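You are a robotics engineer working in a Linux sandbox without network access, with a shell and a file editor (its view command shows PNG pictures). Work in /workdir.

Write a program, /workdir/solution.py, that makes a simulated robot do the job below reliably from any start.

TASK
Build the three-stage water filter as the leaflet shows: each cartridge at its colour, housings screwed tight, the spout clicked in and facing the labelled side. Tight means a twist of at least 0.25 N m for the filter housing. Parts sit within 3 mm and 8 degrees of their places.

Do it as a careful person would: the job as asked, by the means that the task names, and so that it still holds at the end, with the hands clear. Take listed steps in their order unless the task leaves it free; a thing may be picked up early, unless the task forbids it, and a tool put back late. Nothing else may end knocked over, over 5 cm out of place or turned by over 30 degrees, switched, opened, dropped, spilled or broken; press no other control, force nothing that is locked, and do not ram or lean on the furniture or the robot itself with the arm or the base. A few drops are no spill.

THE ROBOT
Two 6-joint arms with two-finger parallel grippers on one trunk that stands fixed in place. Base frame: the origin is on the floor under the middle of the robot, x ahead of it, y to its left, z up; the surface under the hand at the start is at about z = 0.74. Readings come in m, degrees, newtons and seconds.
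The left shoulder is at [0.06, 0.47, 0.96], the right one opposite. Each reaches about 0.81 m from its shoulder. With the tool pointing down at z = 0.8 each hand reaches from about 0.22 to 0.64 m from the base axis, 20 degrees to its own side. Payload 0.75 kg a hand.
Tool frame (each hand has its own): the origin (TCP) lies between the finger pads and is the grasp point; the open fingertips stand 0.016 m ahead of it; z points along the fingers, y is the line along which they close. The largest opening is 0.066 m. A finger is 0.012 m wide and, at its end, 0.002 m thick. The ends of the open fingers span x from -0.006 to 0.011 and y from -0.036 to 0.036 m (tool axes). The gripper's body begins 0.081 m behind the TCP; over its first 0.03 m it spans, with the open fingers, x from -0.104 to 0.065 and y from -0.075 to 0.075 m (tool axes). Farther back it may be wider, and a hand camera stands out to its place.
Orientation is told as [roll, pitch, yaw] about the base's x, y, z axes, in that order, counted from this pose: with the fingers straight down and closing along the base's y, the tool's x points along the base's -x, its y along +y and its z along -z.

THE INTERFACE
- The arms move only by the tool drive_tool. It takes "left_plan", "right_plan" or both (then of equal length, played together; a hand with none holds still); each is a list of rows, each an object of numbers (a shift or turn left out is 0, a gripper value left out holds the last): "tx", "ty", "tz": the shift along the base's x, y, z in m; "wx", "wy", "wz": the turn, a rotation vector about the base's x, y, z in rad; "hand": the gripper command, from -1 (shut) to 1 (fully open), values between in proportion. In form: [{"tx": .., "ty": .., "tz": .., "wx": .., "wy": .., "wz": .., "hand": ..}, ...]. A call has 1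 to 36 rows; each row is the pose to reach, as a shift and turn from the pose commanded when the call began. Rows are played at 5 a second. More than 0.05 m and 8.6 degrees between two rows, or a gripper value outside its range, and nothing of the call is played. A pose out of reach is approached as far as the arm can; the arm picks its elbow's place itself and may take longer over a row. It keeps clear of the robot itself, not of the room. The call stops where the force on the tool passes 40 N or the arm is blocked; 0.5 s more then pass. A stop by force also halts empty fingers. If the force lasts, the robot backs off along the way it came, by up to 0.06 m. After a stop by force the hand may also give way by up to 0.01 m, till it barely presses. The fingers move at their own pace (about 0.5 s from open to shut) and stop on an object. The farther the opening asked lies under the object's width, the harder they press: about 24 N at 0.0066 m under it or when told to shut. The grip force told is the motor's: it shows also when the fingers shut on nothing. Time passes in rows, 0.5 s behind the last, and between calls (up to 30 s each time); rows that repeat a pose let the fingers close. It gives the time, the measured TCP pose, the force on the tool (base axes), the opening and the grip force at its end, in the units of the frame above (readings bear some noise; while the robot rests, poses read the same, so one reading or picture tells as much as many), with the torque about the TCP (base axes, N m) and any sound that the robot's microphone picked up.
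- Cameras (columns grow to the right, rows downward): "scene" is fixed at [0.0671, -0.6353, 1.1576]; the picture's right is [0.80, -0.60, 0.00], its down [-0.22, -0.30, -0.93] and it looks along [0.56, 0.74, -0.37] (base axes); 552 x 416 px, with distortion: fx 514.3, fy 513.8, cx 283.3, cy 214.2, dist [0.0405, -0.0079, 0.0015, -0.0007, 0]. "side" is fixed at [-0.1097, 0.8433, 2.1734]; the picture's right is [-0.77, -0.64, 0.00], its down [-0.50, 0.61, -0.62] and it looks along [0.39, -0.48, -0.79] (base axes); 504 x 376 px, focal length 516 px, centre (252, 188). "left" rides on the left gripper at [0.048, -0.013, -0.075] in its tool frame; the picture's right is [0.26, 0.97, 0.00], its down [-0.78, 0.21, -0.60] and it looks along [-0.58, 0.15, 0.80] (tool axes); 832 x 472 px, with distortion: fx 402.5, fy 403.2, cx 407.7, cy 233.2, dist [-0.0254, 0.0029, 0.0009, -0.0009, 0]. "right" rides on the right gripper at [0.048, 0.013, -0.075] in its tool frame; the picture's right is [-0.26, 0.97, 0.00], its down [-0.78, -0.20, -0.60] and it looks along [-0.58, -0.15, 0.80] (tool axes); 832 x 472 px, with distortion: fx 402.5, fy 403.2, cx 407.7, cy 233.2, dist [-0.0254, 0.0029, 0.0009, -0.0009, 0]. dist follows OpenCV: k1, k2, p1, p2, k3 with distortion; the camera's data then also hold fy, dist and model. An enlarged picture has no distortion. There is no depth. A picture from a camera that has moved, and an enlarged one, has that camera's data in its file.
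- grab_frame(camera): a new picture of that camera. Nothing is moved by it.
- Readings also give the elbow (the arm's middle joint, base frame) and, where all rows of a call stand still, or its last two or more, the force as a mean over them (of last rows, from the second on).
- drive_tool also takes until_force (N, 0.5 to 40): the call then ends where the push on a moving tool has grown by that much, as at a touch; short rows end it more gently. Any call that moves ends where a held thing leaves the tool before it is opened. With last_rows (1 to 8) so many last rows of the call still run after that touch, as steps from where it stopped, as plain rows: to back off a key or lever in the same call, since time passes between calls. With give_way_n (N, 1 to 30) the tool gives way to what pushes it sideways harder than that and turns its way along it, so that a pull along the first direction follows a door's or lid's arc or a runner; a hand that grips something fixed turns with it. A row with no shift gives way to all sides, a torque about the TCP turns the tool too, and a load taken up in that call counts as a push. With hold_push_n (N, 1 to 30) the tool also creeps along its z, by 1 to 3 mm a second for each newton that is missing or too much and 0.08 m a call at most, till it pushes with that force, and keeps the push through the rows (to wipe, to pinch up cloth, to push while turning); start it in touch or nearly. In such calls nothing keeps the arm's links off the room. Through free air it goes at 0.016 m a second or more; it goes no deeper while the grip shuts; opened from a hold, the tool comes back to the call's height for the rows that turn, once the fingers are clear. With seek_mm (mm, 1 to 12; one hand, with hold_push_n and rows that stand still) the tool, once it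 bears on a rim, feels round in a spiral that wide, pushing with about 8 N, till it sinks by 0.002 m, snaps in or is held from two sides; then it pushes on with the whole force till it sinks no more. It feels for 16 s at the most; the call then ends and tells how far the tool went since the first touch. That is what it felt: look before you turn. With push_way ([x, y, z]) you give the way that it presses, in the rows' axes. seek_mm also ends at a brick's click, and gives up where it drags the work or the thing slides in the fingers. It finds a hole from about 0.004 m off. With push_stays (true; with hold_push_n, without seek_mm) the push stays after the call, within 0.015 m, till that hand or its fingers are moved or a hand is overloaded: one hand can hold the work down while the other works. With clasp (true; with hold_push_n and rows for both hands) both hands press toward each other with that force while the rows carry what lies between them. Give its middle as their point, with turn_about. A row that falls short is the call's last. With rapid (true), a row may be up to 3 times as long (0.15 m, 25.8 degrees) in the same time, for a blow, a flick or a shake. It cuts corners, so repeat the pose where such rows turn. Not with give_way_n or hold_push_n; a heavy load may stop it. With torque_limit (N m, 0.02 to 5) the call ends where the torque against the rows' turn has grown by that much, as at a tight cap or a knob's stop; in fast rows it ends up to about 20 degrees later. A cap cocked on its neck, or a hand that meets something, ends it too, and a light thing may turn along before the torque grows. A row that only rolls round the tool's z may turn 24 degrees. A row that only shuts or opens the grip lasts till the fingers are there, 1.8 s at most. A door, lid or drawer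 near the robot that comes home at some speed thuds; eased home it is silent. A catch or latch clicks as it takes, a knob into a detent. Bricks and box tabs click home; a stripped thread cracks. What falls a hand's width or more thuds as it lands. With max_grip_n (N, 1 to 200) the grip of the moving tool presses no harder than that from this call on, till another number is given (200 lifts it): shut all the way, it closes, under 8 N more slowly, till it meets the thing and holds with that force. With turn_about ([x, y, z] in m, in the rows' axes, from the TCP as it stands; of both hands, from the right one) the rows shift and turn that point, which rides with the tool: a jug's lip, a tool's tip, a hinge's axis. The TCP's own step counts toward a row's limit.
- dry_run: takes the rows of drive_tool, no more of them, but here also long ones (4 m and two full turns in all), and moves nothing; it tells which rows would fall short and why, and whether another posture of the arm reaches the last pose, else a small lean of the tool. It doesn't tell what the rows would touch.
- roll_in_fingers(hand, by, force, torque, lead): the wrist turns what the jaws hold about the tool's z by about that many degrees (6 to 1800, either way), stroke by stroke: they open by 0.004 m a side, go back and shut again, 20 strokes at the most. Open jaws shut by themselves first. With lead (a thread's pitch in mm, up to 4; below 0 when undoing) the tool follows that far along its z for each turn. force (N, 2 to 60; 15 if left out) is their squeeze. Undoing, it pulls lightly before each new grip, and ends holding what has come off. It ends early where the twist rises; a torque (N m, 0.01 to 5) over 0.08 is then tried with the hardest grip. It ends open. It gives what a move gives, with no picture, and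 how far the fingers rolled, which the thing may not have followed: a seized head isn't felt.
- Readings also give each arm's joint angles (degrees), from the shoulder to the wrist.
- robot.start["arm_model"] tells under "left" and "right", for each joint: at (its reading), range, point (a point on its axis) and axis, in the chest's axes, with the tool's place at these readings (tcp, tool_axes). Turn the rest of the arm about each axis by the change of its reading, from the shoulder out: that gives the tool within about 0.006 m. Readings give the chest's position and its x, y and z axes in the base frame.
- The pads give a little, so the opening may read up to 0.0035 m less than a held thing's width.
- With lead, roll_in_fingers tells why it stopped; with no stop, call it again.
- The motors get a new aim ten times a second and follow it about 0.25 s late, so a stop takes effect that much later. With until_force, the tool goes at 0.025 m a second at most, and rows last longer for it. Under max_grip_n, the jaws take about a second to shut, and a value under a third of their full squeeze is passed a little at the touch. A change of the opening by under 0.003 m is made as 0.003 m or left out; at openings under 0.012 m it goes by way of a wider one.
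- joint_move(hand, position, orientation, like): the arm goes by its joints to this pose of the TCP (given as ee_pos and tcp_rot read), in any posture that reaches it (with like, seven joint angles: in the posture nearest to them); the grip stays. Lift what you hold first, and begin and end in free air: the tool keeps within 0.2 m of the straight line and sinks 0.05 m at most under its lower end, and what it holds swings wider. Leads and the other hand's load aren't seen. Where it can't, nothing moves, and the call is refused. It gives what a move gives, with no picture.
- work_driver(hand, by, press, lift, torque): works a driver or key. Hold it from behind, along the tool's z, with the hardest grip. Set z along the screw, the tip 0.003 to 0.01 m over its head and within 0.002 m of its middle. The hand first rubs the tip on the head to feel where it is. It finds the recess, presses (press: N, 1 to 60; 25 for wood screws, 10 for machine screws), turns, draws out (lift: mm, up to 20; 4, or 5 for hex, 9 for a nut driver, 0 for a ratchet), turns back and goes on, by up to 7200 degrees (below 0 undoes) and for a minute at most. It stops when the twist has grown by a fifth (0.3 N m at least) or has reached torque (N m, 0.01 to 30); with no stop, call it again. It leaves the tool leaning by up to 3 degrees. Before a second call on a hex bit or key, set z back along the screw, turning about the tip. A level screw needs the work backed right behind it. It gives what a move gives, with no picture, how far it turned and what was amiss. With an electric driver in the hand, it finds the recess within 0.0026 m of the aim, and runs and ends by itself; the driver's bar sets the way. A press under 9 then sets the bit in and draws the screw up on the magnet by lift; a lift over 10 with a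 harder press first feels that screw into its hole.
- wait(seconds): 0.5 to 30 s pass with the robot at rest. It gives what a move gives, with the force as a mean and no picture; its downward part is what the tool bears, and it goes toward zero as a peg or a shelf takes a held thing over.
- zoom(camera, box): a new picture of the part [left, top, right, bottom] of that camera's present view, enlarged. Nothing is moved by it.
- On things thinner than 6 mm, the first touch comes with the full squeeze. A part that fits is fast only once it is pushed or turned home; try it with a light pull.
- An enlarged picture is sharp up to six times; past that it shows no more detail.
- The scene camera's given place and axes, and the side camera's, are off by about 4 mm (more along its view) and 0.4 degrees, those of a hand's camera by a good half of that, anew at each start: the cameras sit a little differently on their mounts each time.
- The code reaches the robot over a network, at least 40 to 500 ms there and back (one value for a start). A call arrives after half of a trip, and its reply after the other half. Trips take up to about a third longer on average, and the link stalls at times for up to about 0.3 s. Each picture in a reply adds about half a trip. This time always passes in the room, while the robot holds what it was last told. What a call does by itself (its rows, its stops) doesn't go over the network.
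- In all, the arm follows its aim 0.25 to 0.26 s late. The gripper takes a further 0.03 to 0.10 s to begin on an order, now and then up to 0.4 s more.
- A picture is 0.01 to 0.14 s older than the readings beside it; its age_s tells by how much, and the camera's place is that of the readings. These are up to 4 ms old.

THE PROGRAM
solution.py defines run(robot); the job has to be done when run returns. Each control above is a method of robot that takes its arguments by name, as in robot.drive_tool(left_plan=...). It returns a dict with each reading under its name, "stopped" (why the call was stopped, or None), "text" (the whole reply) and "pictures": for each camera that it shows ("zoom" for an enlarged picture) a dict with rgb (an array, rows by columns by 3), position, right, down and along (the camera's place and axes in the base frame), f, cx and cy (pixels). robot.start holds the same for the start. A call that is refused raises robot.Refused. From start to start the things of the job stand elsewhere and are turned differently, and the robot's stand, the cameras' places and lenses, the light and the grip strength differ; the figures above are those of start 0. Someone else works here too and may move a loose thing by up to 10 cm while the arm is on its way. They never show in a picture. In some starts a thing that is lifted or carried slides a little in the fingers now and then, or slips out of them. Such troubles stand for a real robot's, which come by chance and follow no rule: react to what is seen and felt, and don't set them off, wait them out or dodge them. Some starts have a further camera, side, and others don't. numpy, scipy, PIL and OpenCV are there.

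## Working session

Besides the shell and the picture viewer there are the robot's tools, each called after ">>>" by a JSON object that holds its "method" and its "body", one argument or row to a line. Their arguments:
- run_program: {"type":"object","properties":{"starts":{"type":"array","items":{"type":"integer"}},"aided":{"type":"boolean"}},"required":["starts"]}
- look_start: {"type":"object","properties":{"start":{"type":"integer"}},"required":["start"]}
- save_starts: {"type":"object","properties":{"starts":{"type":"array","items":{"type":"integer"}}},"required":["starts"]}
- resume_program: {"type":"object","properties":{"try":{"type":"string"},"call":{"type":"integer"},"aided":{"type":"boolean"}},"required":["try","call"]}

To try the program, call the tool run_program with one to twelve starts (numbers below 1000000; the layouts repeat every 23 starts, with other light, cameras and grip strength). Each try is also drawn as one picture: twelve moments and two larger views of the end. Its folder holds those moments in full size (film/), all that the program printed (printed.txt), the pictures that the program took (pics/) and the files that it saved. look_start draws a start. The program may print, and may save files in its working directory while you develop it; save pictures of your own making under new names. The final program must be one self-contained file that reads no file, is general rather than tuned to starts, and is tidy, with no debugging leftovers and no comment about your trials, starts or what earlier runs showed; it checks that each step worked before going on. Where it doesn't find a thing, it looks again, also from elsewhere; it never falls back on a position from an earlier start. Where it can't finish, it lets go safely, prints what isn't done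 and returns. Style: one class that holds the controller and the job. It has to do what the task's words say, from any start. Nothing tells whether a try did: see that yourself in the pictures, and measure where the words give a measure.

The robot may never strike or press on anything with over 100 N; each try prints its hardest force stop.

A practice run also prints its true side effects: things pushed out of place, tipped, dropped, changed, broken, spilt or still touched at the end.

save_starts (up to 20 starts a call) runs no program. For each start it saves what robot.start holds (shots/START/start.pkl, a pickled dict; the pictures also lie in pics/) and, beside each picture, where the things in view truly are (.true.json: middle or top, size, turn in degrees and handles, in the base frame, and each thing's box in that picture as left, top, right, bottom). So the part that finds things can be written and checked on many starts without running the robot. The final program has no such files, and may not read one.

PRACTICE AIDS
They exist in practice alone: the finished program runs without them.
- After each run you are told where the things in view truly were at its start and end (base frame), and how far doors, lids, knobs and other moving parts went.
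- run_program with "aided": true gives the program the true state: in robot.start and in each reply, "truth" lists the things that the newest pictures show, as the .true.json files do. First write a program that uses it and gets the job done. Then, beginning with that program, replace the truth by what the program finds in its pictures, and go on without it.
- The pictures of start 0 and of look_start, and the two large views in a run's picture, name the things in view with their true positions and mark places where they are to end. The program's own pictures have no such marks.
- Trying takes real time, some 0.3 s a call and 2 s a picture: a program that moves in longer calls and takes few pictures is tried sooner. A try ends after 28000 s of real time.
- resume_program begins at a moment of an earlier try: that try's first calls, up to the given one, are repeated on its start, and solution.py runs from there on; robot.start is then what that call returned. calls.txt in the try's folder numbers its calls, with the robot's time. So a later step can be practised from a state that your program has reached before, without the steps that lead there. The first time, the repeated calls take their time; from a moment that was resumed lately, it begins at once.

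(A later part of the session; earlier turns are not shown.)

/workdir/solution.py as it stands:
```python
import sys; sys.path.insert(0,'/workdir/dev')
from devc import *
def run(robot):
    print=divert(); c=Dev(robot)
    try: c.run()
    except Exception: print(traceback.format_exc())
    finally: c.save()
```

View /workdir/tmp/a.png

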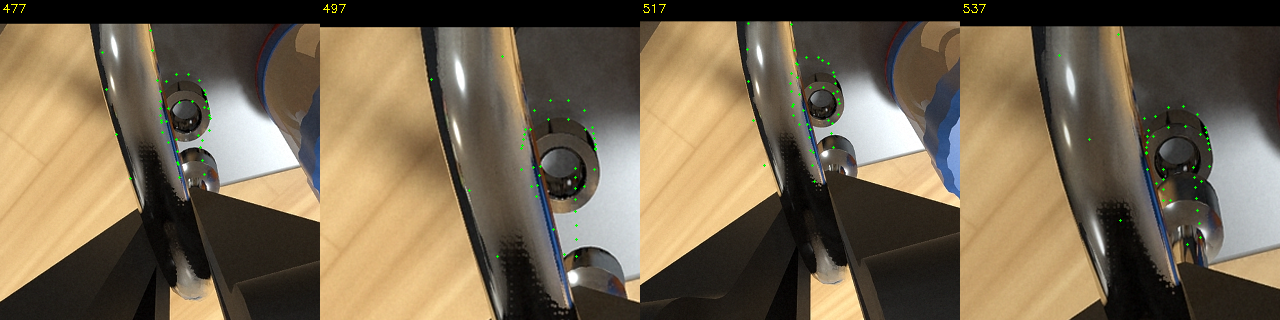

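```bash
cd /workdir && ls && wc -l src/*.py dev/*.py && cat tools/build.sh && cat src/10_geometry.py src/20_arm.py
```

```text
dev
pics
runs
shots
solution.py
src
start0
tmp
tools
   161 src/10_geometry.py
   107 src/20_arm.py
   124 src/30_dots.py
   123 src/40_kinds.py
   164 src/50_outline.py
    39 src/55_slide.py
   182 src/60_motion.py
   139 src/70_looking.py
    93 src/75_stock.py
    68 src/80_base.py
   233 src/85_parts.py
    77 src/90_job.py
   453 dev/core.py
   453 dev/core_v1.py
   101 dev/devc.py
     7 dev/devsol.py
    42 dev/exp.py
    55 dev/fake.py
   119 dev/kin.py
    43 dev/off.py
  1510 dev/prog.py
     9 dev/showlog.py
    64 dev/vis.py
  4366 total
#!/bin/bash
# builds dev/prog.py from src; with "final" also solution.py
cd /workdir && cat src/*.py > dev/prog.py && python3 -c "import sys; sys.path.insert(0,'dev'); import prog" && if [ "$1" = final ]; then cp dev/prog.py solution.py; fi
"""Builds the three-stage water filter.

The hand cameras calibrate both arms on the holes in the base's necks. The base is slid within reach, and each part
is found by its outline, gripped, measured again in the fingers, put on and checked. Lengths are in metres.
"""
from contextlib import suppress
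from itertools import islice
from types import SimpleNamespace as Record

import cv2
import numpy as np
from scipy import ndimage
from scipy.spatial import cKDTree
from scipy.spatial.transform import Rotation

MM, DEG = 0.001, np.pi / 180
X, Y, Z = 0, 1, 2
UP = np.array([0.0, 0.0, 1.0])
TABLE = 0.74
inverse = np.linalg.inv


# Poses are 4 x 4 matrices; most functions also take stacks of them.

def rot(axis, angle):
    R = np.zeros(np.shape(angle) + (3, 3))
    i, j = (axis + 1) % 3, (axis + 2) % 3
    R[..., axis, axis] = 1
    R[..., i, i] = R[..., j, j] = np.cos(angle)
    R[..., j, i], R[..., i, j] = np.sin(angle), -np.sin(angle)
    return R


def turn(vector):
    return Rotation.from_rotvec(vector).as_matrix()


def xyz(x, y, z):
    return np.stack(np.broadcast_arrays(x, y, z), -1).astype(float)


def pose(axes=np.eye(3), place=(0, 0, 0)):
    T = np.zeros(np.broadcast_shapes(np.shape(axes)[:-2], np.shape(place)[:-1]) + (4, 4))
    T[..., :3, :3], T[..., :3, 3], T[..., 3, 3] = axes, place, 1
    return T


def flat_pose(place):
    """The pose on the table for x, y and yaw."""
    x, y, yaw = np.moveaxis(np.asarray(place), -1, 0)
    return pose(rot(Z, yaw), xyz(x, y, TABLE))


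def flat_place(T):
    return np.r_[T[:2, 3], bearing(T[:, X])]


def apply(T, points):
    if np.ndim(points) == 1:
        return T[..., :3, :3] @ points + T[..., :3, 3]
    return points @ np.swapaxes(T[..., :3, :3], -1, -2) + T[..., None, :3, 3]


def moved(T, step):
    """T shifted by the step's first three numbers and turned about its own origin by any further ones."""
    step = np.asarray(step, float)
    axes = turn(step[..., 3:]) @ T[..., :3, :3] if step.shape[-1] > 3 else T[..., :3, :3]
    return pose(axes, T[..., :3, 3] + step[..., :3])


def gap(A, B):
    """The step that takes pose B to pose A."""
    twist = Rotation.from_matrix(A[..., :3, :3] @ np.swapaxes(B[..., :3, :3], -1, -2)).as_rotvec()
    return np.concatenate([A[..., :3, 3] - B[..., :3, 3], twist], -1)


def norm(v):
    return np.sqrt(dot(v, v))


def dot(a, b):
    return np.einsum("...i,...i", a, b)


def unit(v):
    return v / (norm(v)[..., None] + 1e-12)


def bearing(v):
    return np.arctan2(v[..., 1], v[..., 0])


def tilt(T):
    return np.arccos(np.clip(T[..., Z, Z], -1, 1))


def wrap(angle):
    return (angle + np.pi) % (2 * np.pi) - np.pi


def circle(count):
    angles = np.arange(count) * 2 * np.pi / count
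    return xyz(np.cos(angles), np.sin(angles), 0)


def linearised(function, x, step=1e-6):
    values = function(x + step * np.vstack([np.zeros(len(x)), np.eye(len(x))])).reshape(len(x) + 1, -1)
    return values[0], (values[1:] - values[0]).T / step


def damped_step(J, miss, damping):
    return np.linalg.solve(J.T @ J + np.eye(J.shape[1]) * np.square(damping), J.T @ miss)


def filled(path):
    """The postures, with more of them in between."""
    return np.vstack([path[0]] + [np.linspace(a, b, int(abs(b - a).max() / (2 * DEG)) + 2)[1:]
                                  for a, b in zip(path, path[1:])])


# Solids stand for things in tests of clearance and of lines of sight. They are given in millimetres.

def block(low, high):
    low, high = np.multiply(low, MM), np.multiply(high, MM)
    return Record(frame=pose(place=(low + high) / 2), half=(high - low) / 2, round=False)


def rod(start, end, radius, bore=None):
    start, end = np.multiply(start, MM), np.multiply(end, MM)
    along = end - start
    inner = -radius if bore is None else bore
    return Record(frame=pose(rot(Z, bearing(along)) @ rot(Y, np.arccos(unit(along)[Z])), (start + end) / 2), round=True,
                  half=np.array([(radius - inner) / 2 * MM, (radius + inner) / 2 * MM, norm(along) / 2]))


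def placed(solids, T):
    return [Record(frame=T @ solid.frame, half=solid.half, round=solid.round) for solid in solids]


def distance_to(solids, points, limit=0.08):
    """Each point's signed distance from the nearest solid, up to the limit."""
    flat = np.reshape(points, (-1, 3))
    low, high = flat.min(0, initial=9), flat.max(0, initial=-9)
    least = np.full(len(flat), float(limit))
    for solid in solids:
        middle = solid.frame[:3, 3]
        if norm(middle - np.clip(middle, low, high)) < solid.half.sum() + limit:
            x, y, z = abs(solid.frame[:3, :3].T @ (flat - middle).T)
            if solid.round:
                beyond = np.array([abs(np.sqrt(x * x + y * y) - solid.half[Y]) - solid.half[X], z - solid.half[Z]])
            else:
                beyond = np.array([x, y, z]) - solid.half[:, None]
            least = np.minimum(least, norm(np.maximum(beyond, 0).T) + np.minimum(beyond.max(0), 0))
    return least.reshape(np.shape(points)[:-1])


def skin(solids):
    """Points spread over the solids."""
    square = np.round(circle(8))
    return np.vstack([apply(solid.frame, (circle(8) * solid.half[:2].sum() if solid.round else square * solid.half) + z * UP)
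                      for solid in solids for z in np.linspace(-1, 1, int(solid.half[Z] / 0.014) + 2) * solid.half[Z]])

# The arms. A posture is six joint angles, the wrist always bent the same way.

SIDE = {"left": 1, "right": -1}
OTHER = {"left": "right", "right": "left"}
JOINT_SIGNS = {"left": np.array([-1, 1, 1, -1, 1, -1]), "right": np.ones(6)}
UPPER_ARM, CRANK, FOREARM, HAND = 0.30585, 11.22 * DEG, 0.3, 0.1997
JOINT_RANGE = np.array([[-120, -60, 36, -150, 14, -171], [120, 66, 160, 150, 116, 171]]) * DEG
DOWN = np.diag([-1.0, 1.0, -1.0])
WIDE = 0.066
COMPLIANCE = np.array([0.37, 0.155, 0.17, 0.7, 0.5, 1.5]) * DEG
FRICTION = np.array([0.22, 0.1, 0.15, 0.17, 0.15, 0.25]) * DEG
LOAD_FRICTION = 0.53
# An arm's unknown errors: joint offsets, shift and tilt of the shoulder, shift and turn of the camera.
ERROR_SPREAD = np.r_[np.array([0.9, 0.5, 0.5, 2.5, 1.5, 2.5]) * DEG, [2 * MM] * 3, [0.3 * DEG] * 2,
                     [2.5 * MM] * 3, [0.2 * DEG] * 3]
CAMERA_MOUNT = {"left": pose(turn(np.array([-31.16, -23.97, 72.42]) * DEG), [0.0477, -0.01263, -0.0751]),
                "right": pose(turn(np.array([-25.67, -33.36, 100.77]) * DEG), [0.0477, 0.01263, -0.0751])}
# A finger's sections from its tip back: z, least and greatest x, thickness.
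FINGER = np.array([[16, -4, 10, 3], [-4, -13, 14, 11], [-42, -29, 23, 30], [-81, -30, 25, 42]]) * MM
FINGERTIP = np.array([2, 0, 9]) * MM
# Balls that fill the gripper's rail, its cameras and the wrist: x, y, z, radius.
PALM = np.array([[x, y, -94, 14] for x in (-25, -4, 17) for y in range(-64, 65, 16)]
                + [[50, y, z, 18] for y in (-13, 13) for z in (-84, -104)]
                + [[x, y, z, 18] for x in (-52, -75, -98) for y in (-9, 9) for z in (-104, -126)]
                + [[0, 0, z, 40] for z in (-135, -170, -200)]) * MM
GRIPPER = [block((-115, -80, -240), (70, 80, -75)), block((-30, -70, -75), (25, 70, 16))]


def shoulder(hand):
    return np.array([0.06, 0.47 * SIDE[hand], 0.96])


def tool_axes(heading, lean, roll=0.0):
    """The tool pointing down, its tip leant toward the heading; at roll 0 the camera is underneath."""
    return rot(Z, heading) @ rot(Y, np.pi - lean) @ rot(Z, roll)


def chain(hand, q):
    """The tool's pose, and a point on and the direction of each joint's axis."""
    q = np.moveaxis(q, -1, 0)
    waist = rot(Z, q[0])
    elbow = shoulder(hand) + (waist @ rot(Y, q[1] + CRANK))[..., Z] * UPPER_ARM
    top = np.broadcast_to(shoulder(hand), elbow.shape)
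    forearm = waist @ rot(Y, q[1] + q[2]) @ rot(Z, q[3])
    wrist = elbow + forearm[..., Z] * FOREARM
    tool = forearm @ rot(Y, q[4]) @ rot(Z, q[5])
    return (pose(tool, wrist + tool[..., Z] * HAND), np.stack([top, top, elbow, wrist, wrist, wrist], -2),
            np.stack([waist[..., Z], waist[..., Y], waist[..., Y], forearm[..., Z], forearm[..., Y], tool[..., Z]], -2))


def forward(hand, q):
    return chain(hand, q)[0]


def jacobian(hand, q, point=(0, 0, 0)):
    T, points, axes = chain(hand, q)
    return np.vstack([np.cross(axes, apply(T, point) - points).T, axes.T])


def joints_for(hand, T):
    """The posture for a tool pose; a pose out of reach gives a straight elbow, which is out of range."""
    wrist = T[..., :3, 3] - T[..., :3, Z] * HAND - shoulder(hand)
    bend = np.arccos(np.clip((dot(wrist, wrist) - UPPER_ARM ** 2 - FOREARM ** 2) / (2 * UPPER_ARM * FOREARM), -1, 1))
    upper = (np.arctan2(norm(wrist[..., :2]), wrist[..., Z])
             - np.arctan2(FOREARM * np.sin(bend), UPPER_ARM + FOREARM * np.cos(bend)))
    M = rot(Y, -upper - bend) @ rot(Z, -bearing(wrist)) @ T[..., :3, :3]
    return np.stack([bearing(wrist), upper - CRANK, bend + CRANK, bearing(M[..., Z]), tilt(M),
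                     np.arctan2(M[..., Z, Y], -M[..., Z, X])], -1)


def joint_margin(q):
    return np.minimum(q - JOINT_RANGE[0], JOINT_RANGE[1] - q).min(-1)


def joint_loads(hand, q, force):
    """Torques on the joints from the links' weight and from a force on the tool."""
    T, points, axes = chain(hand, q)
    top, elbow, wrist = np.moveaxis(points, -2, 0)[1:4]
    return sum(dot(axes, np.cross(at[..., None, :] - points, load)) * (np.arange(6) < carriers)
               for load, at, carriers in ((-7.7 * UP, 0.32 * top + 0.68 * elbow, 2),
                                          (-7.3 * UP, 0.4 * elbow + 0.6 * wrist, 3),
                                          (-7.4 * UP, apply(T, [-0.006, 0, -0.115]), 6), (force, T[..., :3, 3], 6)))


def mount(hand, errors):
    lean = rot(X, errors[..., 9]) @ rot(Y, errors[..., 10])
    return pose(lean, shoulder(hand) + errors[..., 6:9] - lean @ shoulder(hand))


def true_tool(hand, q, errors):
    return mount(hand, errors) @ forward(hand, q + errors[..., :6])


def true_camera(hand, q, errors):
    return true_tool(hand, q, errors) @ moved(CAMERA_MOUNT[hand], errors[..., 11:17])


def finger_balls(opening):
    balls = []
    for z in np.array([14, 9, 2, -7, -18, -31, -46, -64]) * MM:
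        low, high, thickness = (np.interp(-z, -FINGER[:, 0], column) for column in FINGER.T[1:])
        radius = thickness / 2
        balls += [[x, side * (opening / 2 + radius), z, radius]
                  for side in (-1, 1) for x in np.linspace(low + 0.8 * radius, high - 0.8 * radius, 3)]
    return np.array(balls)
```

```bash
cd /workdir && cat src/40_kinds.py src/50_outline.py
```

```text
# Outlines are given in millimetres. Each row holds a point, the edge's direction there, the normals of the two faces
# that meet in it, and a radius if the edge is the flank of a tube around that point.

def tube(path, radius):
    points, along = (path[1:] + path[:-1]) / 2, unit(np.diff(path, axis=0))
    return np.vstack([np.c_[points * MM, way * along, np.zeros((len(points), 6)), np.full(len(points), radius * MM)]
                      for way in ((1, -1) if radius else (1,))])


def lathe(profile, x=0, count=16):
    """A turned shape. Its profile of radii and heights runs up the outside; the two ends only give directions."""
    profile, out, rows = np.array(profile, float), circle(count), []
    slopes = np.diff(profile, axis=0)
    normals = [unit(out * rise - UP * spread) for spread, rise in slopes]
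    for (radius, z), below, above in zip(profile[1:], normals, normals[1:]):
        rows.append(np.c_[(out * radius + [x, 0, z]) * MM, np.cross(UP, out), below, above, np.zeros(count)])
    for (radius, z), (spread, rise) in zip(profile, slopes):
        if spread == 0 and rise > 5:
            rows.append(tube(xyz(x, 0, z + np.linspace(0, rise, int(rise / 8) + 2)), radius))
    return np.vstack(rows)


def rectangle(middle, length, width, step):
    corners = np.add(middle, xyz([-1, 1, 1, -1, -1], [-1, -1, 1, 1, -1], 0) * [length / 2, width / 2, 0])
    return np.vstack([tube(np.linspace(a, b, int(norm(b - a) / step) + 2), 0) for a, b in zip(corners, corners[1:])])


RED, ORANGE, BLUE, BLACK, WHITE, GREY, WOOD = range(7)


def patches(*groups):
    """Points behind which the picture should show a colour."""
    return np.vstack([np.c_[points * MM, np.full(len(points), colour)] for colour, points in groups])


def kind_of(name, solids, grips=(), **traits):
    """Turns are those that leave a thing looking the same. Lift is how far above the table it may rest, and grain the
    step of the search for it. Grips are pairs of a cost and poses of the tool; their depths tell how far they bring the
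    fingertips past the thing. Lowered onto the base at one of its places, its foot meets what guides it at the height
    entry, is let go at release, and is home at seat."""
    kind = Record(**{**dict(name=name, solids=solids, marks=skin(solids), turns=pose()[None], slants=pose()[None],
                            rests=[pose()], lift=6 * MM, grain=6 * MM), **traits})
    if grips:
        kind.costs, kind.holds = map(np.array, zip(*((cost, hold) for cost, group in grips for hold in group)))
        marks = apply(inverse(kind.holds), kind.marks)
        kind.depths = FINGER[0, 0] - marks[..., Z].min(1, where=abs(marks[..., X]) < 0.025, initial=-11 * MM)
    return kind


def lying(height, radius):
    return pose(rot(X, np.pi / 2), [0, height / 2 * MM, radius * MM])


def holds(point, leans, pad=(0, 0, 0)):
    """Poses of the tool that bring a place between its pads to the point."""
    lean, roll = (angles.ravel() * DEG for angles in np.meshgrid(leans, [0, 180]))
    return pose(tool_axes(0, lean, roll), np.multiply(point, MM)) @ pose(place=np.multiply(pad, -MM))


def barrel_grips(heights):
    """A low grip leaves room for a slip; a shallow one fits beside things."""
    return ([(0.012 * z, holds((0, 0, z), range(0, 91, 10))) for z in heights]
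            + [(1.7, holds((0, 0, z), (60, 75, 90), (3, 0, 10))) for z in (15, 45, 80)])


def centre(kind, T):
    return apply(T, kind.height / 2 * UP)


SPINS = pose(rot(Z, np.arange(0, 360, 10) * DEG))
ACROSS = rot(Z, np.pi / 2)
QUARTER = np.linspace(0, np.pi / 2, 5)
PIPE = np.vstack([xyz(0, 0, np.linspace(48, 108, 8)), xyz(28 - 28 * np.cos(QUARTER), 0, 116.3 + 28 * np.sin(QUARTER)),
                  xyz(43.5 + 18.5 * np.sin(QUARTER), 0, 125.8 + 18.5 * np.cos(QUARTER)), xyz(62, 0, [115, 104])])
# A ring is held by its wall, so that it stays round. It squares itself to pads that come at a slant.
WALL = np.array([-26.5, 0, 2.25])
SLANTS = pose(rot(Y, -np.arange(0, 31, 10) * DEG), WALL * MM) @ pose(place=-WALL * MM)
RING = kind_of("sealing ring", [rod((0, 0, 0), (0, 0, 4.5), 28.7, 24.3)], turns=SPINS, slants=SLANTS, lift=11 * MM,
               places=NECKS[::-1], width=4.5 * MM, height=4.5 * MM, entry=46 * MM, release=46 * MM, seat=DECK, opening=14 * MM,
               grips=[(0, pose(ACROSS, WALL * MM) @ holds((0, 0, 0), range(-40, 41, 10), (3, 0, 12.5)))],
               edges=tube(circle(24)[np.arange(25) % 24] * 26.7 + 2.25 * UP, 2.25),
               colours=patches((RED, circle(16) * 26.5 + 2.25 * UP)))
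CARTRIDGES = [kind_of(name + " cartridge", [rod((0, 0, 0), (0, 0, 92), 19.4)], turns=SPINS, rests=[pose(), lying(92, 19)],
                      width=39 * MM, height=92 * MM, entry=SPIGOT_TOP, release=NECK_TOP, seat=NECK_TOP, opening=60 * MM,
                      places=[x], grips=barrel_grips((80, 62)), slants=pose(rot(X, [0, np.pi]), xyz(0, 0, [0, 92 * MM])),
                      edges=lathe([(8, 0), (19.4, 0), (19, 6.4), (19, 85.6), (19.4, 92), (7.8, 92), (7.8, 83)]),
                      colours=patches((colour, xyz(0, 0, np.arange(10, 83, 8)))))
              for x, name, colour in zip(NECKS, ("white", "black", "orange"), (WHITE, BLACK, ORANGE))]
HOUSING = kind_of("housing", [rod((0, 0, 0), (0, 0, 115), 27.8)], turns=SPINS, rests=[pose(), lying(115, 28)],
                  width=56 * MM, height=115 * MM, entry=137 * MM, release=36 * MM, seat=34 * MM, opening=WIDE,
                  places=NECKS, grips=barrel_grips((104, 94, 84, 72)),
                  edges=lathe([(24.5, 9), (24.5, 0), (27.9, 0), (27.4, 13.3), (27.4, 93), (27.6, 112), (24.8, 115), (0, 115)]),
                  colours=patches((BLUE, circle(8) * 18 + 110 * UP), (BLUE, circle(8) * 27 + 7 * UP)))
SPOUT = kind_of("spout", [rod((0, 0, 0), (0, 0, 18), 6), rod((0, 0, 18), (0, 0, 43), 10)]
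                + [rod(PIPE[a], PIPE[b], 4.3) for a, b in ((0, 8), (8, 10), (10, 12), (12, 14), (14, 16), (16, 19))],
                rests=[pose(), lying(149, 7), lying(149, 7) @ SPINS[18]], width=9 * MM, height=149 * MM,
                entry=48 * MM, release=31 * MM, seat=30 * MM, opening=26 * MM, places=[SOCKET],
                grips=[(0, holds((9, 0, 122), range(-40, 41, 10)))]
                + [(cost, pose(ACROSS, np.multiply(point, MM)) @ holds((0, 0, 0), np.r_[-90:-30:10, 40:91:10], (3, 0, 11)))
                   for cost, point in ((1, (0, 0, 75)), (1, (0, 0, 100)), (1.5, (62, 0, 111)))],
                edges=np.vstack([lathe([(6, 1), (6, 18), (9.8, 18), (9.8, 42.6), (4.6, 46)], count=12), tube(PIPE, 4.3)]),
                colours=patches((GREY, xyz(0, 0, np.arange(5, 45, 5)))))
SLEEVE = kind_of("spout's sleeve", [rod((0, 0, 0), (0, 0, 18), 9.5)])
TRAY = kind_of("tray", [block((-135, -105, 0), (135, 105, 4))]
               + [block((x - 2, -105, 0), (x + 2, 105, 14)) for x in (-133, 133)]
               + [block((-135, y - 2, 0), (135, y + 2, 14)) for y in (-103, 103)],
               lift=0, grain=12 * MM, height=14 * MM, edges=rectangle((0, 0, 13), 270, 210, 20),
               colours=patches((GREY, rectangle((0, 0, 8), 240, 180, 60)[:, :3] / MM),
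                               (WOOD, rectangle((0, 0, 8), 310, 250, 70)[:, :3] / MM)))
BASE = kind_of("base", [block((-150, -50, 0), (150, 50, 29)), rod((125, 0, 29), (125, 0, 48), 12)]
               + [rod((x, 0, 29), (x, 0, top), radius) for x in NECKS / MM for radius, top in ((23.5, 44), (6, 61))],
               lift=0, grain=8 * MM, height=61 * MM,
               edges=np.vstack([rectangle((0, 0, 28.5), 294, 94, 25), lathe([(11.7, 29), (11.7, 48), (7.7, 48), (6, 45)], 125)]
                               + [lathe([(23.5, 29), (23.5, 42), (20.5, 45), (6, 45), (6, 59)], x, 12) for x in NECKS / MM]
                               + [rectangle((x, LABELS / MM, 29), 50, 11, 10) for x in NECKS / MM]),
               colours=patches((GREY, rectangle((0, 10, 29), 270, 56, 50)[:, :3] / MM),
                               (WOOD, rectangle((0, 0, 29), 360, 160, 70)[:, :3] / MM)))
# The table, the robot's stand, and the slope at the table's far side behind which the leaflet stands.
ROOM = [block((140, -650, 640), (950, 650, 740)), block((-200, -650, 640), (190, 650, 835)),
        *placed([block((0, -270, 0), (150, 270, 310))], pose(rot(Y, 29 * DEG), [0.715, 0, TABLE]))]
UNSEEN = [block((140, -650, 640), (950, 650, 895))]


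# Finding things by their outlines and colours.

def free_of_fingers(view, tool, opening):
    free = np.ones(view.rgb.shape[:2], np.uint8)
    for side in (-1, 1):
        corners = [[[x, side * (opening / 2 + y), z] for x in (low, high) for y in (0, thickness)]
                   for z, low, high, thickness in FINGER]
        pixels = project(view, apply(tool, np.array(corners))).astype(np.int32)
        for k in range(len(FINGER) - 1):
            cv2.fillConvexPoly(free, cv2.convexHull(pixels[k:k + 2].reshape(-1, 2)), 0)
    return cv2.erode(free, np.ones((7, 7)), borderValue=0)


def shown(view, points, camera=None):
    return sample(view.free, project(view, points, camera)) > 0.5


def hidden(solids, points, eye):
    along = points[:, None] + unit(eye - points)[:, None] * np.geomspace(4 * MM, 0.16, 24)[:, None]
    return (distance_to(solids, along, 0) < -0.7 * MM).any(1)


def ramp(value, low, high):
    return np.clip((value - low) / (high - low), 0, 1)


def log_light(view):
    return np.log(cv2.GaussianBlur(view.rgb.astype(np.float32), (0, 0), 0.9) + 15)


def features(view):
    """Maps of how well each colour shows, and of the distance to the nearest edge of each of eight directions."""
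    if not hasattr(view, "colours"):
        light = log_light(view)
        red, green, blue = np.moveaxis(light, -1, 0)
        warmth = red - blue
        maps = [ramp(red - 2 * green + blue, 0.12, 0.3) * ramp(warmth, 0.1, 0.3),
                ramp(warmth, 0.65, 0.95) * ramp(green - blue, 0.2, 0.35), ramp(warmth, -0.22, -0.45),
                ramp(red, 4.8, 4.3) * ramp(warmth, -0.5, -0.3), ramp(abs(warmth - 0.1), 0.45, 0.3) * ramp(green, 4.2, 4.6),
                ramp(abs(warmth), 0.3, 0.18), ramp(warmth, 0.15, 0.3)]
        view.colours = (np.array(maps) * 255).astype(np.uint8)
        dx, dy = cv2.Sobel(light, -1, 1, 0) / 8, cv2.Sobel(light, -1, 0, 1) / 8
        slope = np.sqrt(((dx + 1j * dy) ** 2).mean(-1))
        edges = cv2.Canny(*((part * 1000).astype(np.int16) for part in (slope.real, slope.imag)), 14, 28, L2gradient=True)
        gaps = [cv2.distanceTransform((~((edges > 0) & (np.cos(2 * np.angle(slope) - k * np.pi / 4) > 0.75))).astype(np.uint8),
                                      cv2.DIST_L2, 3) for k in range(8)]
        view.gaps = np.minimum(gaps, 255).round().astype(np.uint8)
    return view.colours, view.gaps


def outline(edges, T, view):
    """The edges' points, their pixels, their normals in the picture, and whether they face the camera."""
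    middles, along, below, above, radius = np.split(edges, [3, 6, 9, 12], 1)
    to_eye = apply(inverse(T), view.camera[:3, 3])[..., None, :] - middles
    aside = np.cross(along, to_eye)
    sine = np.minimum(radius / (norm(aside)[..., None] + 1e-9), 1)
    aside = unit(aside)
    points = middles + radius * (np.sqrt(1 - sine ** 2) * aside + sine * np.cross(aside, along))
    camera = inverse(T) @ view.camera
    pixels = project(view, points, camera)
    normals = unit(project(view, points + 0.1 * MM * along, camera) - pixels) @ [[0, -1], [1, 0]]
    return apply(T, points), pixels, normals, (dot(below, to_eye) >= 0) | (dot(above, to_eye) >= 0)


def cells(view, pixels):
    columns, rows = np.moveaxis(np.round(pixels).clip(0, np.array(view.free.shape[::-1]) - 1).astype(int), -1, 0)
    return rows, columns


def colour_match(kind, poses, views):
    """The share of the kind's colours that the views show at each pose."""
    found, count = 0, 0.3 * len(kind.colours)
    for view in views:
        rows, columns = cells(view, project(view, kind.colours[:, :3], inverse(poses) @ view.camera))
        free = view.free[rows, columns]
        found = found + (features(view)[0][kind.colours[:, 3].astype(int), rows, columns] * free).sum(-1) / 255
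        count = count + free.sum(-1)
    return found / count


def edge_match(edges, poses, views, tolerance, screens=None):
    """The share of the edges that the views show at each pose."""
    found, count = 0, 0.15 * len(edges)
    for view in views:
        points, pixels, normals, usable = outline(edges, poses, view)
        rows, columns = cells(view, pixels)
        usable &= view.free[rows, columns] > 0
        if screens:
            usable &= ~hidden(screens, points, view.camera[:3, 3])
        gaps = features(view)[1][np.round(bearing(normals) * 8 / np.pi).astype(int) % 8, rows, columns]
        allowed = 1 + tolerance * view.focus[0] / norm(points - view.camera[:3, 3])
        found, count = found + (usable * np.exp(-(gaps / allowed) ** 2)).sum(-1), count + usable.sum(-1)
    return found / count


def best_poses(kind, views, posed, guesses, steps, random):
    """Whittles guesses down to the poses that best explain the views, the best first."""
    for fineness in (1, 0.8, 0.6, 0.45, 0.33, 0.25):
        poses = posed(guesses)
        colour = np.concatenate([colour_match(kind, part, views) for part in np.array_split(poses, len(poses) // 4000 + 1)])
        kept = np.argsort(-colour)[:np.clip(len(poses) // 6, 2500, 12000)]
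        edges = kind.edges[::len(kind.edges) // int(25 / fineness) + 1] if len(views) > 1 else kind.edges
        score = (0.2 + colour[kept]) * np.concatenate([edge_match(edges, poses[part], views, kind.grain * fineness)
                                                       for part in np.array_split(kept, len(kept) // 2000 + 1)])
        kept = kept[np.argsort(-score)]
        firsts = np.unique(np.round(guesses[kept, :2] / steps[:2] / 3), axis=0, return_index=True)[1]
        kept = kept[np.sort(firsts)[:int(100 * fineness)]]
        jitter = random.normal(size=(24, len(kept), len(steps))) * fineness * steps
        guesses = np.vstack([guesses[kept], *(guesses[kept] + jitter)])
    return poses[kept]


def resting_poses(kind, rest, views, middle, reach, askew, random):
    """Likely poses of a thing that rests that way near the middle. One that is askew may lie on or against others."""
    lift, sway = (0.05, 0.5) if askew else (kind.lift, 0)
    count = int((reach / kind.grain) ** 2 * (3 if kind.turns is SPINS and tilt(rest) < 0.5 else 25) + 1000) * (1 + 7 * askew)
    spots = np.sqrt(random.random((count, 1))) * reach * rot(Z, random.uniform(0, 7, count))[:, :2, X] + middle[:2]
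    guesses = np.c_[spots, random.uniform([-np.pi, 0, -sway / 2, -sway / 2], [np.pi, lift, sway / 2, sway / 2], (count, 4))]

    def posed(values):
        upset = np.pad(values[:, 3:].clip([0, -sway, -sway], [lift, sway, sway]), ((0, 0), (2, 1)))
        return moved(flat_pose(values[:, :3]), upset) @ rest

    return best_poses(kind, views, posed, guesses, [kind.grain / 2, kind.grain / 2, 0.15, 3 * MM, 0.12, 0.12], random)


def slipped_poses(kind, tool, grasp, view, random):
    """Likely poses of a held thing that may have slid and swung between the pads."""
    def posed(values):
        return tool @ pose(rot(Y, values[:, 2]), xyz(values[:, 0], 0, values[:, 1])) @ grasp

    guesses = random.normal(size=(1500, 3)) * [11 * MM, 11 * MM, 10 * DEG]
    return best_poses(kind, [view], posed, guesses, [2 * MM, 2 * MM, 3 * DEG], random)


def refine(edges, T, views, screens, spread, reach=4 * MM):
    """Draws the outline onto the strongest edges within reach. The spread tells how far each of the pose's three shifts
    and three turns may be off."""
    start, ruler = T, np.linspace(-1, 1, 49)
    lights = [log_light(view) for view in views]
    clear = [~hidden(screens, outline(edges, T, view)[0], view.camera[:3, 3]) for view in views]
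    for window in np.geomspace(reach, 0.8 * MM, 6):
        slopes, misses = [], []
        for view, light, usable in zip(views, lights, clear):
            points, pixels, normals, facing = outline(edges, T, view)
            scale = view.focus[0] / norm(points - view.camera[:3, 3])
            span = 2 + window * scale
            profile = sample(light, pixels[:, None] + np.outer(span, ruler)[..., None] * normals[:, None])
            strength = ndimage.gaussian_filter1d(norm(np.gradient(profile, ruler, axis=1)), 1.2) / span[:, None]
            peaks = strength * (strength == ndimage.maximum_filter1d(strength, 5)) * (1 - ruler ** 2)
            usable = usable & facing & shown(view, points)
            weight = usable * np.sqrt(ramp(peaks.max(1), 0.01, 0.05)) / (0.4 + 0.25 * MM * scale)
            J = linearised(lambda x: dot(project(view, apply(moved(T, x) @ inverse(T), points)), normals), np.zeros(6))[1]
            slopes.append(J * weight[:, None])
            misses.append(ruler[peaks.argmax(1)] * span * weight)
        J, miss, drift = np.vstack(slopes), np.concatenate(misses), gap(T, start)
        step, trust = drift, np.ones(len(miss))
        for _ in range(5):
            step = damped_step(J * trust[:, None], (miss + J @ drift) * trust, 2 / np.asarray(spread))
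            trust = 1 / np.hypot(1, (miss - J @ (step - drift)) * MM / window)
        T = moved(start, step)
    return T
```

```bash
cd /workdir && cat src/85_parts.py
```

```text
    # Handling parts

    def plan_hold(self, part, start, goals, rise):
        """The best arm, side and grip with which to take the part from the start and lower it to one of the goals; None
        if no grip serves at both ends."""
        kind, options = part.kind, []
        stances = (kind.turns[:, None] @ kind.slants).reshape(-1, 1, 4, 4)
        picks, puts = start @ stances @ kind.holds, goals[:, None] @ kind.holds
        sight = np.pi - tilt(kind.holds @ CAMERA_MOUNT["left"])
        awkward = kind.costs + 0.5 * (np.pi - tilt(kind.holds))
        if kind is RING:
            awkward = awkward + 0.4 * abs(picks[..., Z, Y]) + 3 * (picks[..., :3, Y] @ part.bar) ** 2
        else:
            awkward = awkward + 2 * abs(picks[..., Z, Y]) + 0.4 * abs(sight - 60 * DEG)
        ways = (picks, -(kind.depths[:, None] + 0.03) * picks[..., :3, Z]), (picks, 0.04 * UP), (puts, rise * UP)
        for arm in self.arms.values():
            reach, lift, put = (self.ease(arm, tools, back, kind.opening, [part]) for tools, back in ways)
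            ease = np.minimum(np.minimum(reach, lift), put.max(0))
            merit = np.where(ease > 0.1, ease + 0.1 * (reach + lift) - awkward, -np.inf)
            options.append((merit.max(), arm, *np.unravel_index(merit.argmax(), merit.shape)))
        merit, arm, stance, hold = max(options, key=lambda option: option[0])
        return (arm, stances[stance, 0], hold) if merit > -np.inf else None

    def resting_places(self, part):
        """Poses in which the part would have room on the table."""
        spots = flat_pose(self.random.uniform([0.28, -0.52, -np.pi], [0.56, 0.52, np.pi], (400, 3)))
        room = distance_to(self.surroundings(part), apply(spots, 12 * MM * UP), 0.1)
        rests = np.array(part.kind.rests[1:] if part.kind is SPOUT else part.kind.rests)
        return spots[np.argsort(-room)[:60]] @ self.random.choice(rests, 60)

    def stopovers(self, part, goals, rise):
        """Resting places from which the part could be taken to one of the goals."""
        places = [*islice((T for T in self.resting_places(part) if self.plan_hold(part, T, goals, rise)), 8)]
        if not places:
            raise RuntimeError(f"the {part.kind.name}'s place can't be reached")
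        return np.vstack([T @ part.kind.turns for T in places])

    def carry(self, part, goals, rise):
        """Takes the part to one of the goals or, if the grip has to be changed for that, to a stopover; whether it got to
        the goal."""
        arm, places = self.holder(), None
        if not arm:
            plan = self.plan_hold(part, part.pose, goals, rise)
            if not plan:
                places = self.stopovers(part, goals, rise)
                plan = self.plan_hold(part, part.pose, places, HOVER)
            if not plan:
                self.pull_clear(part)
                return False
            arm = self.pick(part, *plan)
        if self.ease(arm, goals @ inverse(arm.grasp), rise * UP, part.kind.opening, ()).max() > 0:
            self.put(arm, goals, rise)
            return True
        self.measure_held(arm)
        self.set_down(arm, self.stopovers(part, goals, rise) if places is None else places)
        return False

    def holder(self):
        return next((arm for arm in self.arms.values() if arm.held), None)

    def pick(self, part, arm, stance, hold):
        kind = part.kind
        aim, depth = stance @ kind.holds[hold], kind.depths[hold]
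        self.make_way(arm)
        arm.opening = kind.opening
        self.travel(arm, part.pose @ aim @ pose(place=-(depth + 0.03) * UP))
        if not self.recognise(part, [part.pose], [self.look(arm, apply(part.pose, kind.marks))], 1 * MM, 0.45):
            raise RuntimeError(f"the {kind.name} is no longer where it was")
        for back in (depth + 8 * MM, 0):
            T = part.pose @ aim @ pose(place=-back * UP)
            self.glide(arm, T, 0.3)
            self.settle(arm, T, FINGERTIP, 1.1 * MM)
        self.grip(arm, 0)
        arm.held, arm.grasp, part.tight, self.snapped = part, inverse(kind.holds[hold]), None, False
        self.check_grip(arm)
        self.shift(arm, 0.04 * UP, 0.25)
        return arm

    def check_grip(self, arm):
        part = arm.held
        part.pose = self.tool(arm) @ arm.grasp
        if not max(part.kind.width - 6 * MM, 0.7 * MM) < arm.width < part.kind.width + 4 * MM:
            arm.held = None
            raise RuntimeError(f"the {part.kind.name} isn't in the fingers")

    def measure_held(self, arm):
        part, tool = arm.held, self.tool(arm)
        self.check_grip(arm)
        marks = apply(part.pose, part.kind.marks)
        view = self.look(arm, np.vstack([marks + 0.012 * tool[:3, X], marks - 0.012 * tool[:3, X]]))
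        guesses = [part.pose, *slipped_poses(part.kind, tool, arm.grasp, view, self.random)[:3]]
        if not self.recognise(part, guesses, [view], 4 * MM, 0.42):
            raise RuntimeError(f"the {part.kind.name} isn't seen in the fingers")
        arm.grasp = inverse(self.tool(arm)) @ part.pose

    def put(self, arm, goals, rise):
        """Brings the held part over the easiest of the goals, lines it up just above what guides it, and lowers it."""
        part, tools = arm.held, goals @ inverse(arm.grasp)
        ease = self.ease(arm, tools, rise * UP, part.kind.opening, ())
        goal = goals[np.argmax(ease - 0.01 * norm(self.posture(arm, tools) - arm.q))]
        drop, dip = rise - HOVER, min(rise - HOVER, 9 * MM)
        self.make_way(arm)
        self.travel(arm, moved(goal, rise * UP) @ inverse(arm.grasp))
        for aside in np.vstack([np.zeros((2, 3)), circle(5) * 2 * MM]):
            self.measure_held(arm)
            if self.ease(arm, goal[None] @ inverse(arm.grasp), drop * UP, part.kind.opening, ())[0] < -0.3:
                raise RuntimeError(f"the {part.kind.name} has slipped in the fingers")
            T = moved(goal, aside + (drop + 4 * MM) * UP) @ inverse(arm.grasp)
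            self.glide(arm, T, 0.2)
            self.settle(arm, T, arm.grasp[:3, 3], 1.6 * MM if part.kind is HOUSING else 0.9 * MM)
            self.shift(arm, -(4 * MM + dip) * UP, 0.1)
            if gap(self.tool(arm) @ arm.grasp, goal)[Z] < drop - dip + 5 * MM:
                break
            self.shift(arm, (dip + 8 * MM) * UP, 0.2)
        else:
            raise RuntimeError(f"the {part.kind.name} doesn't go on")
        creep = min(drop - dip, 16 * MM)
        if drop - dip > creep:
            self.shift(arm, -(drop - dip - creep) * UP, 0.2)
        self.shift(arm, -creep * UP, 0.04, push=-2 * UP)
        part.pose = moved(goal, (RING.seat - RING.release) * UP) if part.kind is RING else self.tool(arm) @ arm.grasp
        arm.held = None
        self.let_go(arm, part.kind.opening)

    def set_down(self, arm, places):
        part, tools = arm.held, places @ inverse(arm.grasp)
        T = tools[np.argmax(self.ease(arm, tools, HOVER * UP, part.kind.opening, ()) - 2 * abs(tools[:, Z, Y]))]
        self.travel(arm, moved(T, HOVER * UP))
        self.shift(arm, -HOVER * UP, 0.1, push=-2 * UP)
        part.pose, arm.held = T @ arm.grasp, None
        self.let_go(arm, part.kind.opening)

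    def let_go(self, arm, opening):
        self.grip(arm, opening)
        T = self.tool(arm, arm.goal)
        path = self.line(arm, T, moved(T, 0.065 * UP))
        self.follow(arm, [arm.goal, *path[joint_margin(path) > -1 * DEG]], 0.3)

    def withdraw(self):
        """Notes a lost part, and takes an empty hand off whatever it may touch."""
        for arm in self.arms.values():
            self.anchor(arm)
            if arm.held:
                with suppress(RuntimeError):
                    self.check_grip(arm)
            if not arm.held and self.clearance(arm, arm.q) < 8 * MM:
                self.let_go(arm, min(arm.width + 16 * MM, WIDE))

    # Driving parts home

    def approach(self, part, tools, opening, awkward=0):
        """Lines up the better arm a little above the easiest of the tool poses."""
        arms = list(self.arms.values())
        ease = np.array([self.ease(arm, tools, 0.04 * UP, opening, [part, self.base]) for arm in arms])
        if ease.max() < -0.1:
            raise RuntimeError(f"the {part.kind.name} can't be reached")
        hand, best = np.unravel_index(np.where(ease < -0.1, -np.inf, ease - awkward).argmax(), ease.shape)
        arm, T = arms[hand], tools[best]
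        arm.opening = opening
        self.make_way(arm)
        self.travel(arm, moved(T, 0.04 * UP))
        self.settle(arm, moved(T, 0.04 * UP), FINGERTIP)
        return arm

    def pull_clear(self, part):
        """Draws a lying part along under the fingertips, away from what it lies against."""
        marks, middle = apply(part.pose, part.kind.marks), centre(part.kind, part.pose)
        if np.ptp(marks[:, Z]) > 0.085:
            raise RuntimeError(f"the {part.kind.name} can't be reached")
        room = distance_to(self.surroundings(part), marks + 0.02 * circle(24)[:, None], 0.03)
        way = circle(24)[np.argmax(room.min(1) + room.mean(1) - 0.03 * abs(circle(24) @ part.pose[:3, Z]))]
        top = xyz(*middle[:2], middle[Z] + part.kind.width / 2 - 2 * MM) - 0.25 * part.kind.width * way
        tools = pose(rot(Z, bearing(way)), top) @ holds((0, 0, 0), range(-50, 51, 10), (3, 0, 16))
        arm = self.approach(part, tools, 50 * MM, np.pi - tilt(tools))
        self.shift(arm, -0.04 * UP, 0.15, push=-3 * UP)
        self.shift(arm, 0.04 * way, 0.06, push=-3 * UP)
        part.pose = moved(part.pose, 0.02 * way)
        self.let_go(arm, arm.opening)

    def press_ring(self, part, seat):
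        """Pushes the ring down with a finger on either side of the neck, one of them where the ring is highest."""
        tools = ((seat @ SPINS)[:, None] @ holds((0, 0, 4), [0, 10, 20], (3, 0, 16))).reshape(-1, 4, 4)
        askew = abs(dot(tools[:, :2, X], unit(part.pose[:2, Z])))
        arm = self.approach(part, tools, 50 * MM, 0.5 * askew + np.pi - tilt(tools))
        self.shift(arm, -0.04 * UP, 0.15, push=-4 * UP)
        self.shift(arm, 0.04 * UP)
        part.pose = seat

    def roll(self, arm, angle, speed, pitch=0, **options):
        """Turns the wrist to the angle, following a thread down; whether a limit on the twist ended that."""
        end = self.posture(arm, moved(self.tool(arm, arm.goal), (arm.goal[5] - angle) / (2 * np.pi) * pitch * UP))
        try:
            self.follow(arm, [np.r_[end[:5], angle]], speed, **options)
        except RuntimeError as stop:
            if "torque" not in str(stop):
                raise
            return True
        return False

    def stroke(self, arm, seat, span, speed, limit):
        """Takes a new grip on a housing's cap and turns it; whether the twist rose to the limit."""
        self.roll(arm, -span, 1)
        self.settle(arm, pose(self.tool(arm, arm.goal)[:3, :3], [*seat[:2, 3], self.tool(arm)[Z, 3]]))
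        self.grip(arm, 0)
        if abs(arm.width - HOUSING.width) > 6 * MM:
            raise RuntimeError("the fingers missed the housing's cap")
        reached = self.roll(arm, span, speed, PITCH, torque_limit=limit)
        self.grip(arm, WIDE)
        return reached

    def screw(self, part, seat):
        """Runs the housing down its thread and tightens it; whether it took more than the twist that is asked."""
        arm = self.approach(part, pose(place=[*seat[:2, 3], part.pose[Z, 3]]) @ SPINS @ HOUSING.holds[0], WIDE)
        self.shift(arm, -0.04 * UP, 0.3)
        tight = any(self.stroke(arm, seat, 150 * DEG, 0.8, 0.15) and self.stroke(arm, seat, 20 * DEG, 0.3, limit)
                    for limit in (0.4, 0.4, 0.4, 0.4, 0.35, 0.3))
        part.pose = seat
        self.let_go(arm, WIDE)
        return tight

    def click(self, part):
        """Presses on the spout's bend toward its foot, harder and harder; whether it was heard to snap in."""
        crest = part.pose @ pose(ACROSS, [37 * MM, 0, SPOUT.height])
        tools = crest @ holds((0, 0, 0), range(-30, 31, 10), (3, 0, 16))
        arm = self.approach(part, tools, 20 * MM, np.pi - tilt(tools))
        self.shift(arm, -0.04 * UP, 0.15)
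        way = unit(apply(part.pose, 18 * MM * UP) - crest[:3, 3])
        for force in range(8, 49, 4):
            if not self.snapped:
                self.follow(arm, [arm.goal], 0.1, push=force * way)
        self.shift(arm, 0.04 * UP, 0.2)
        return self.snapped
```

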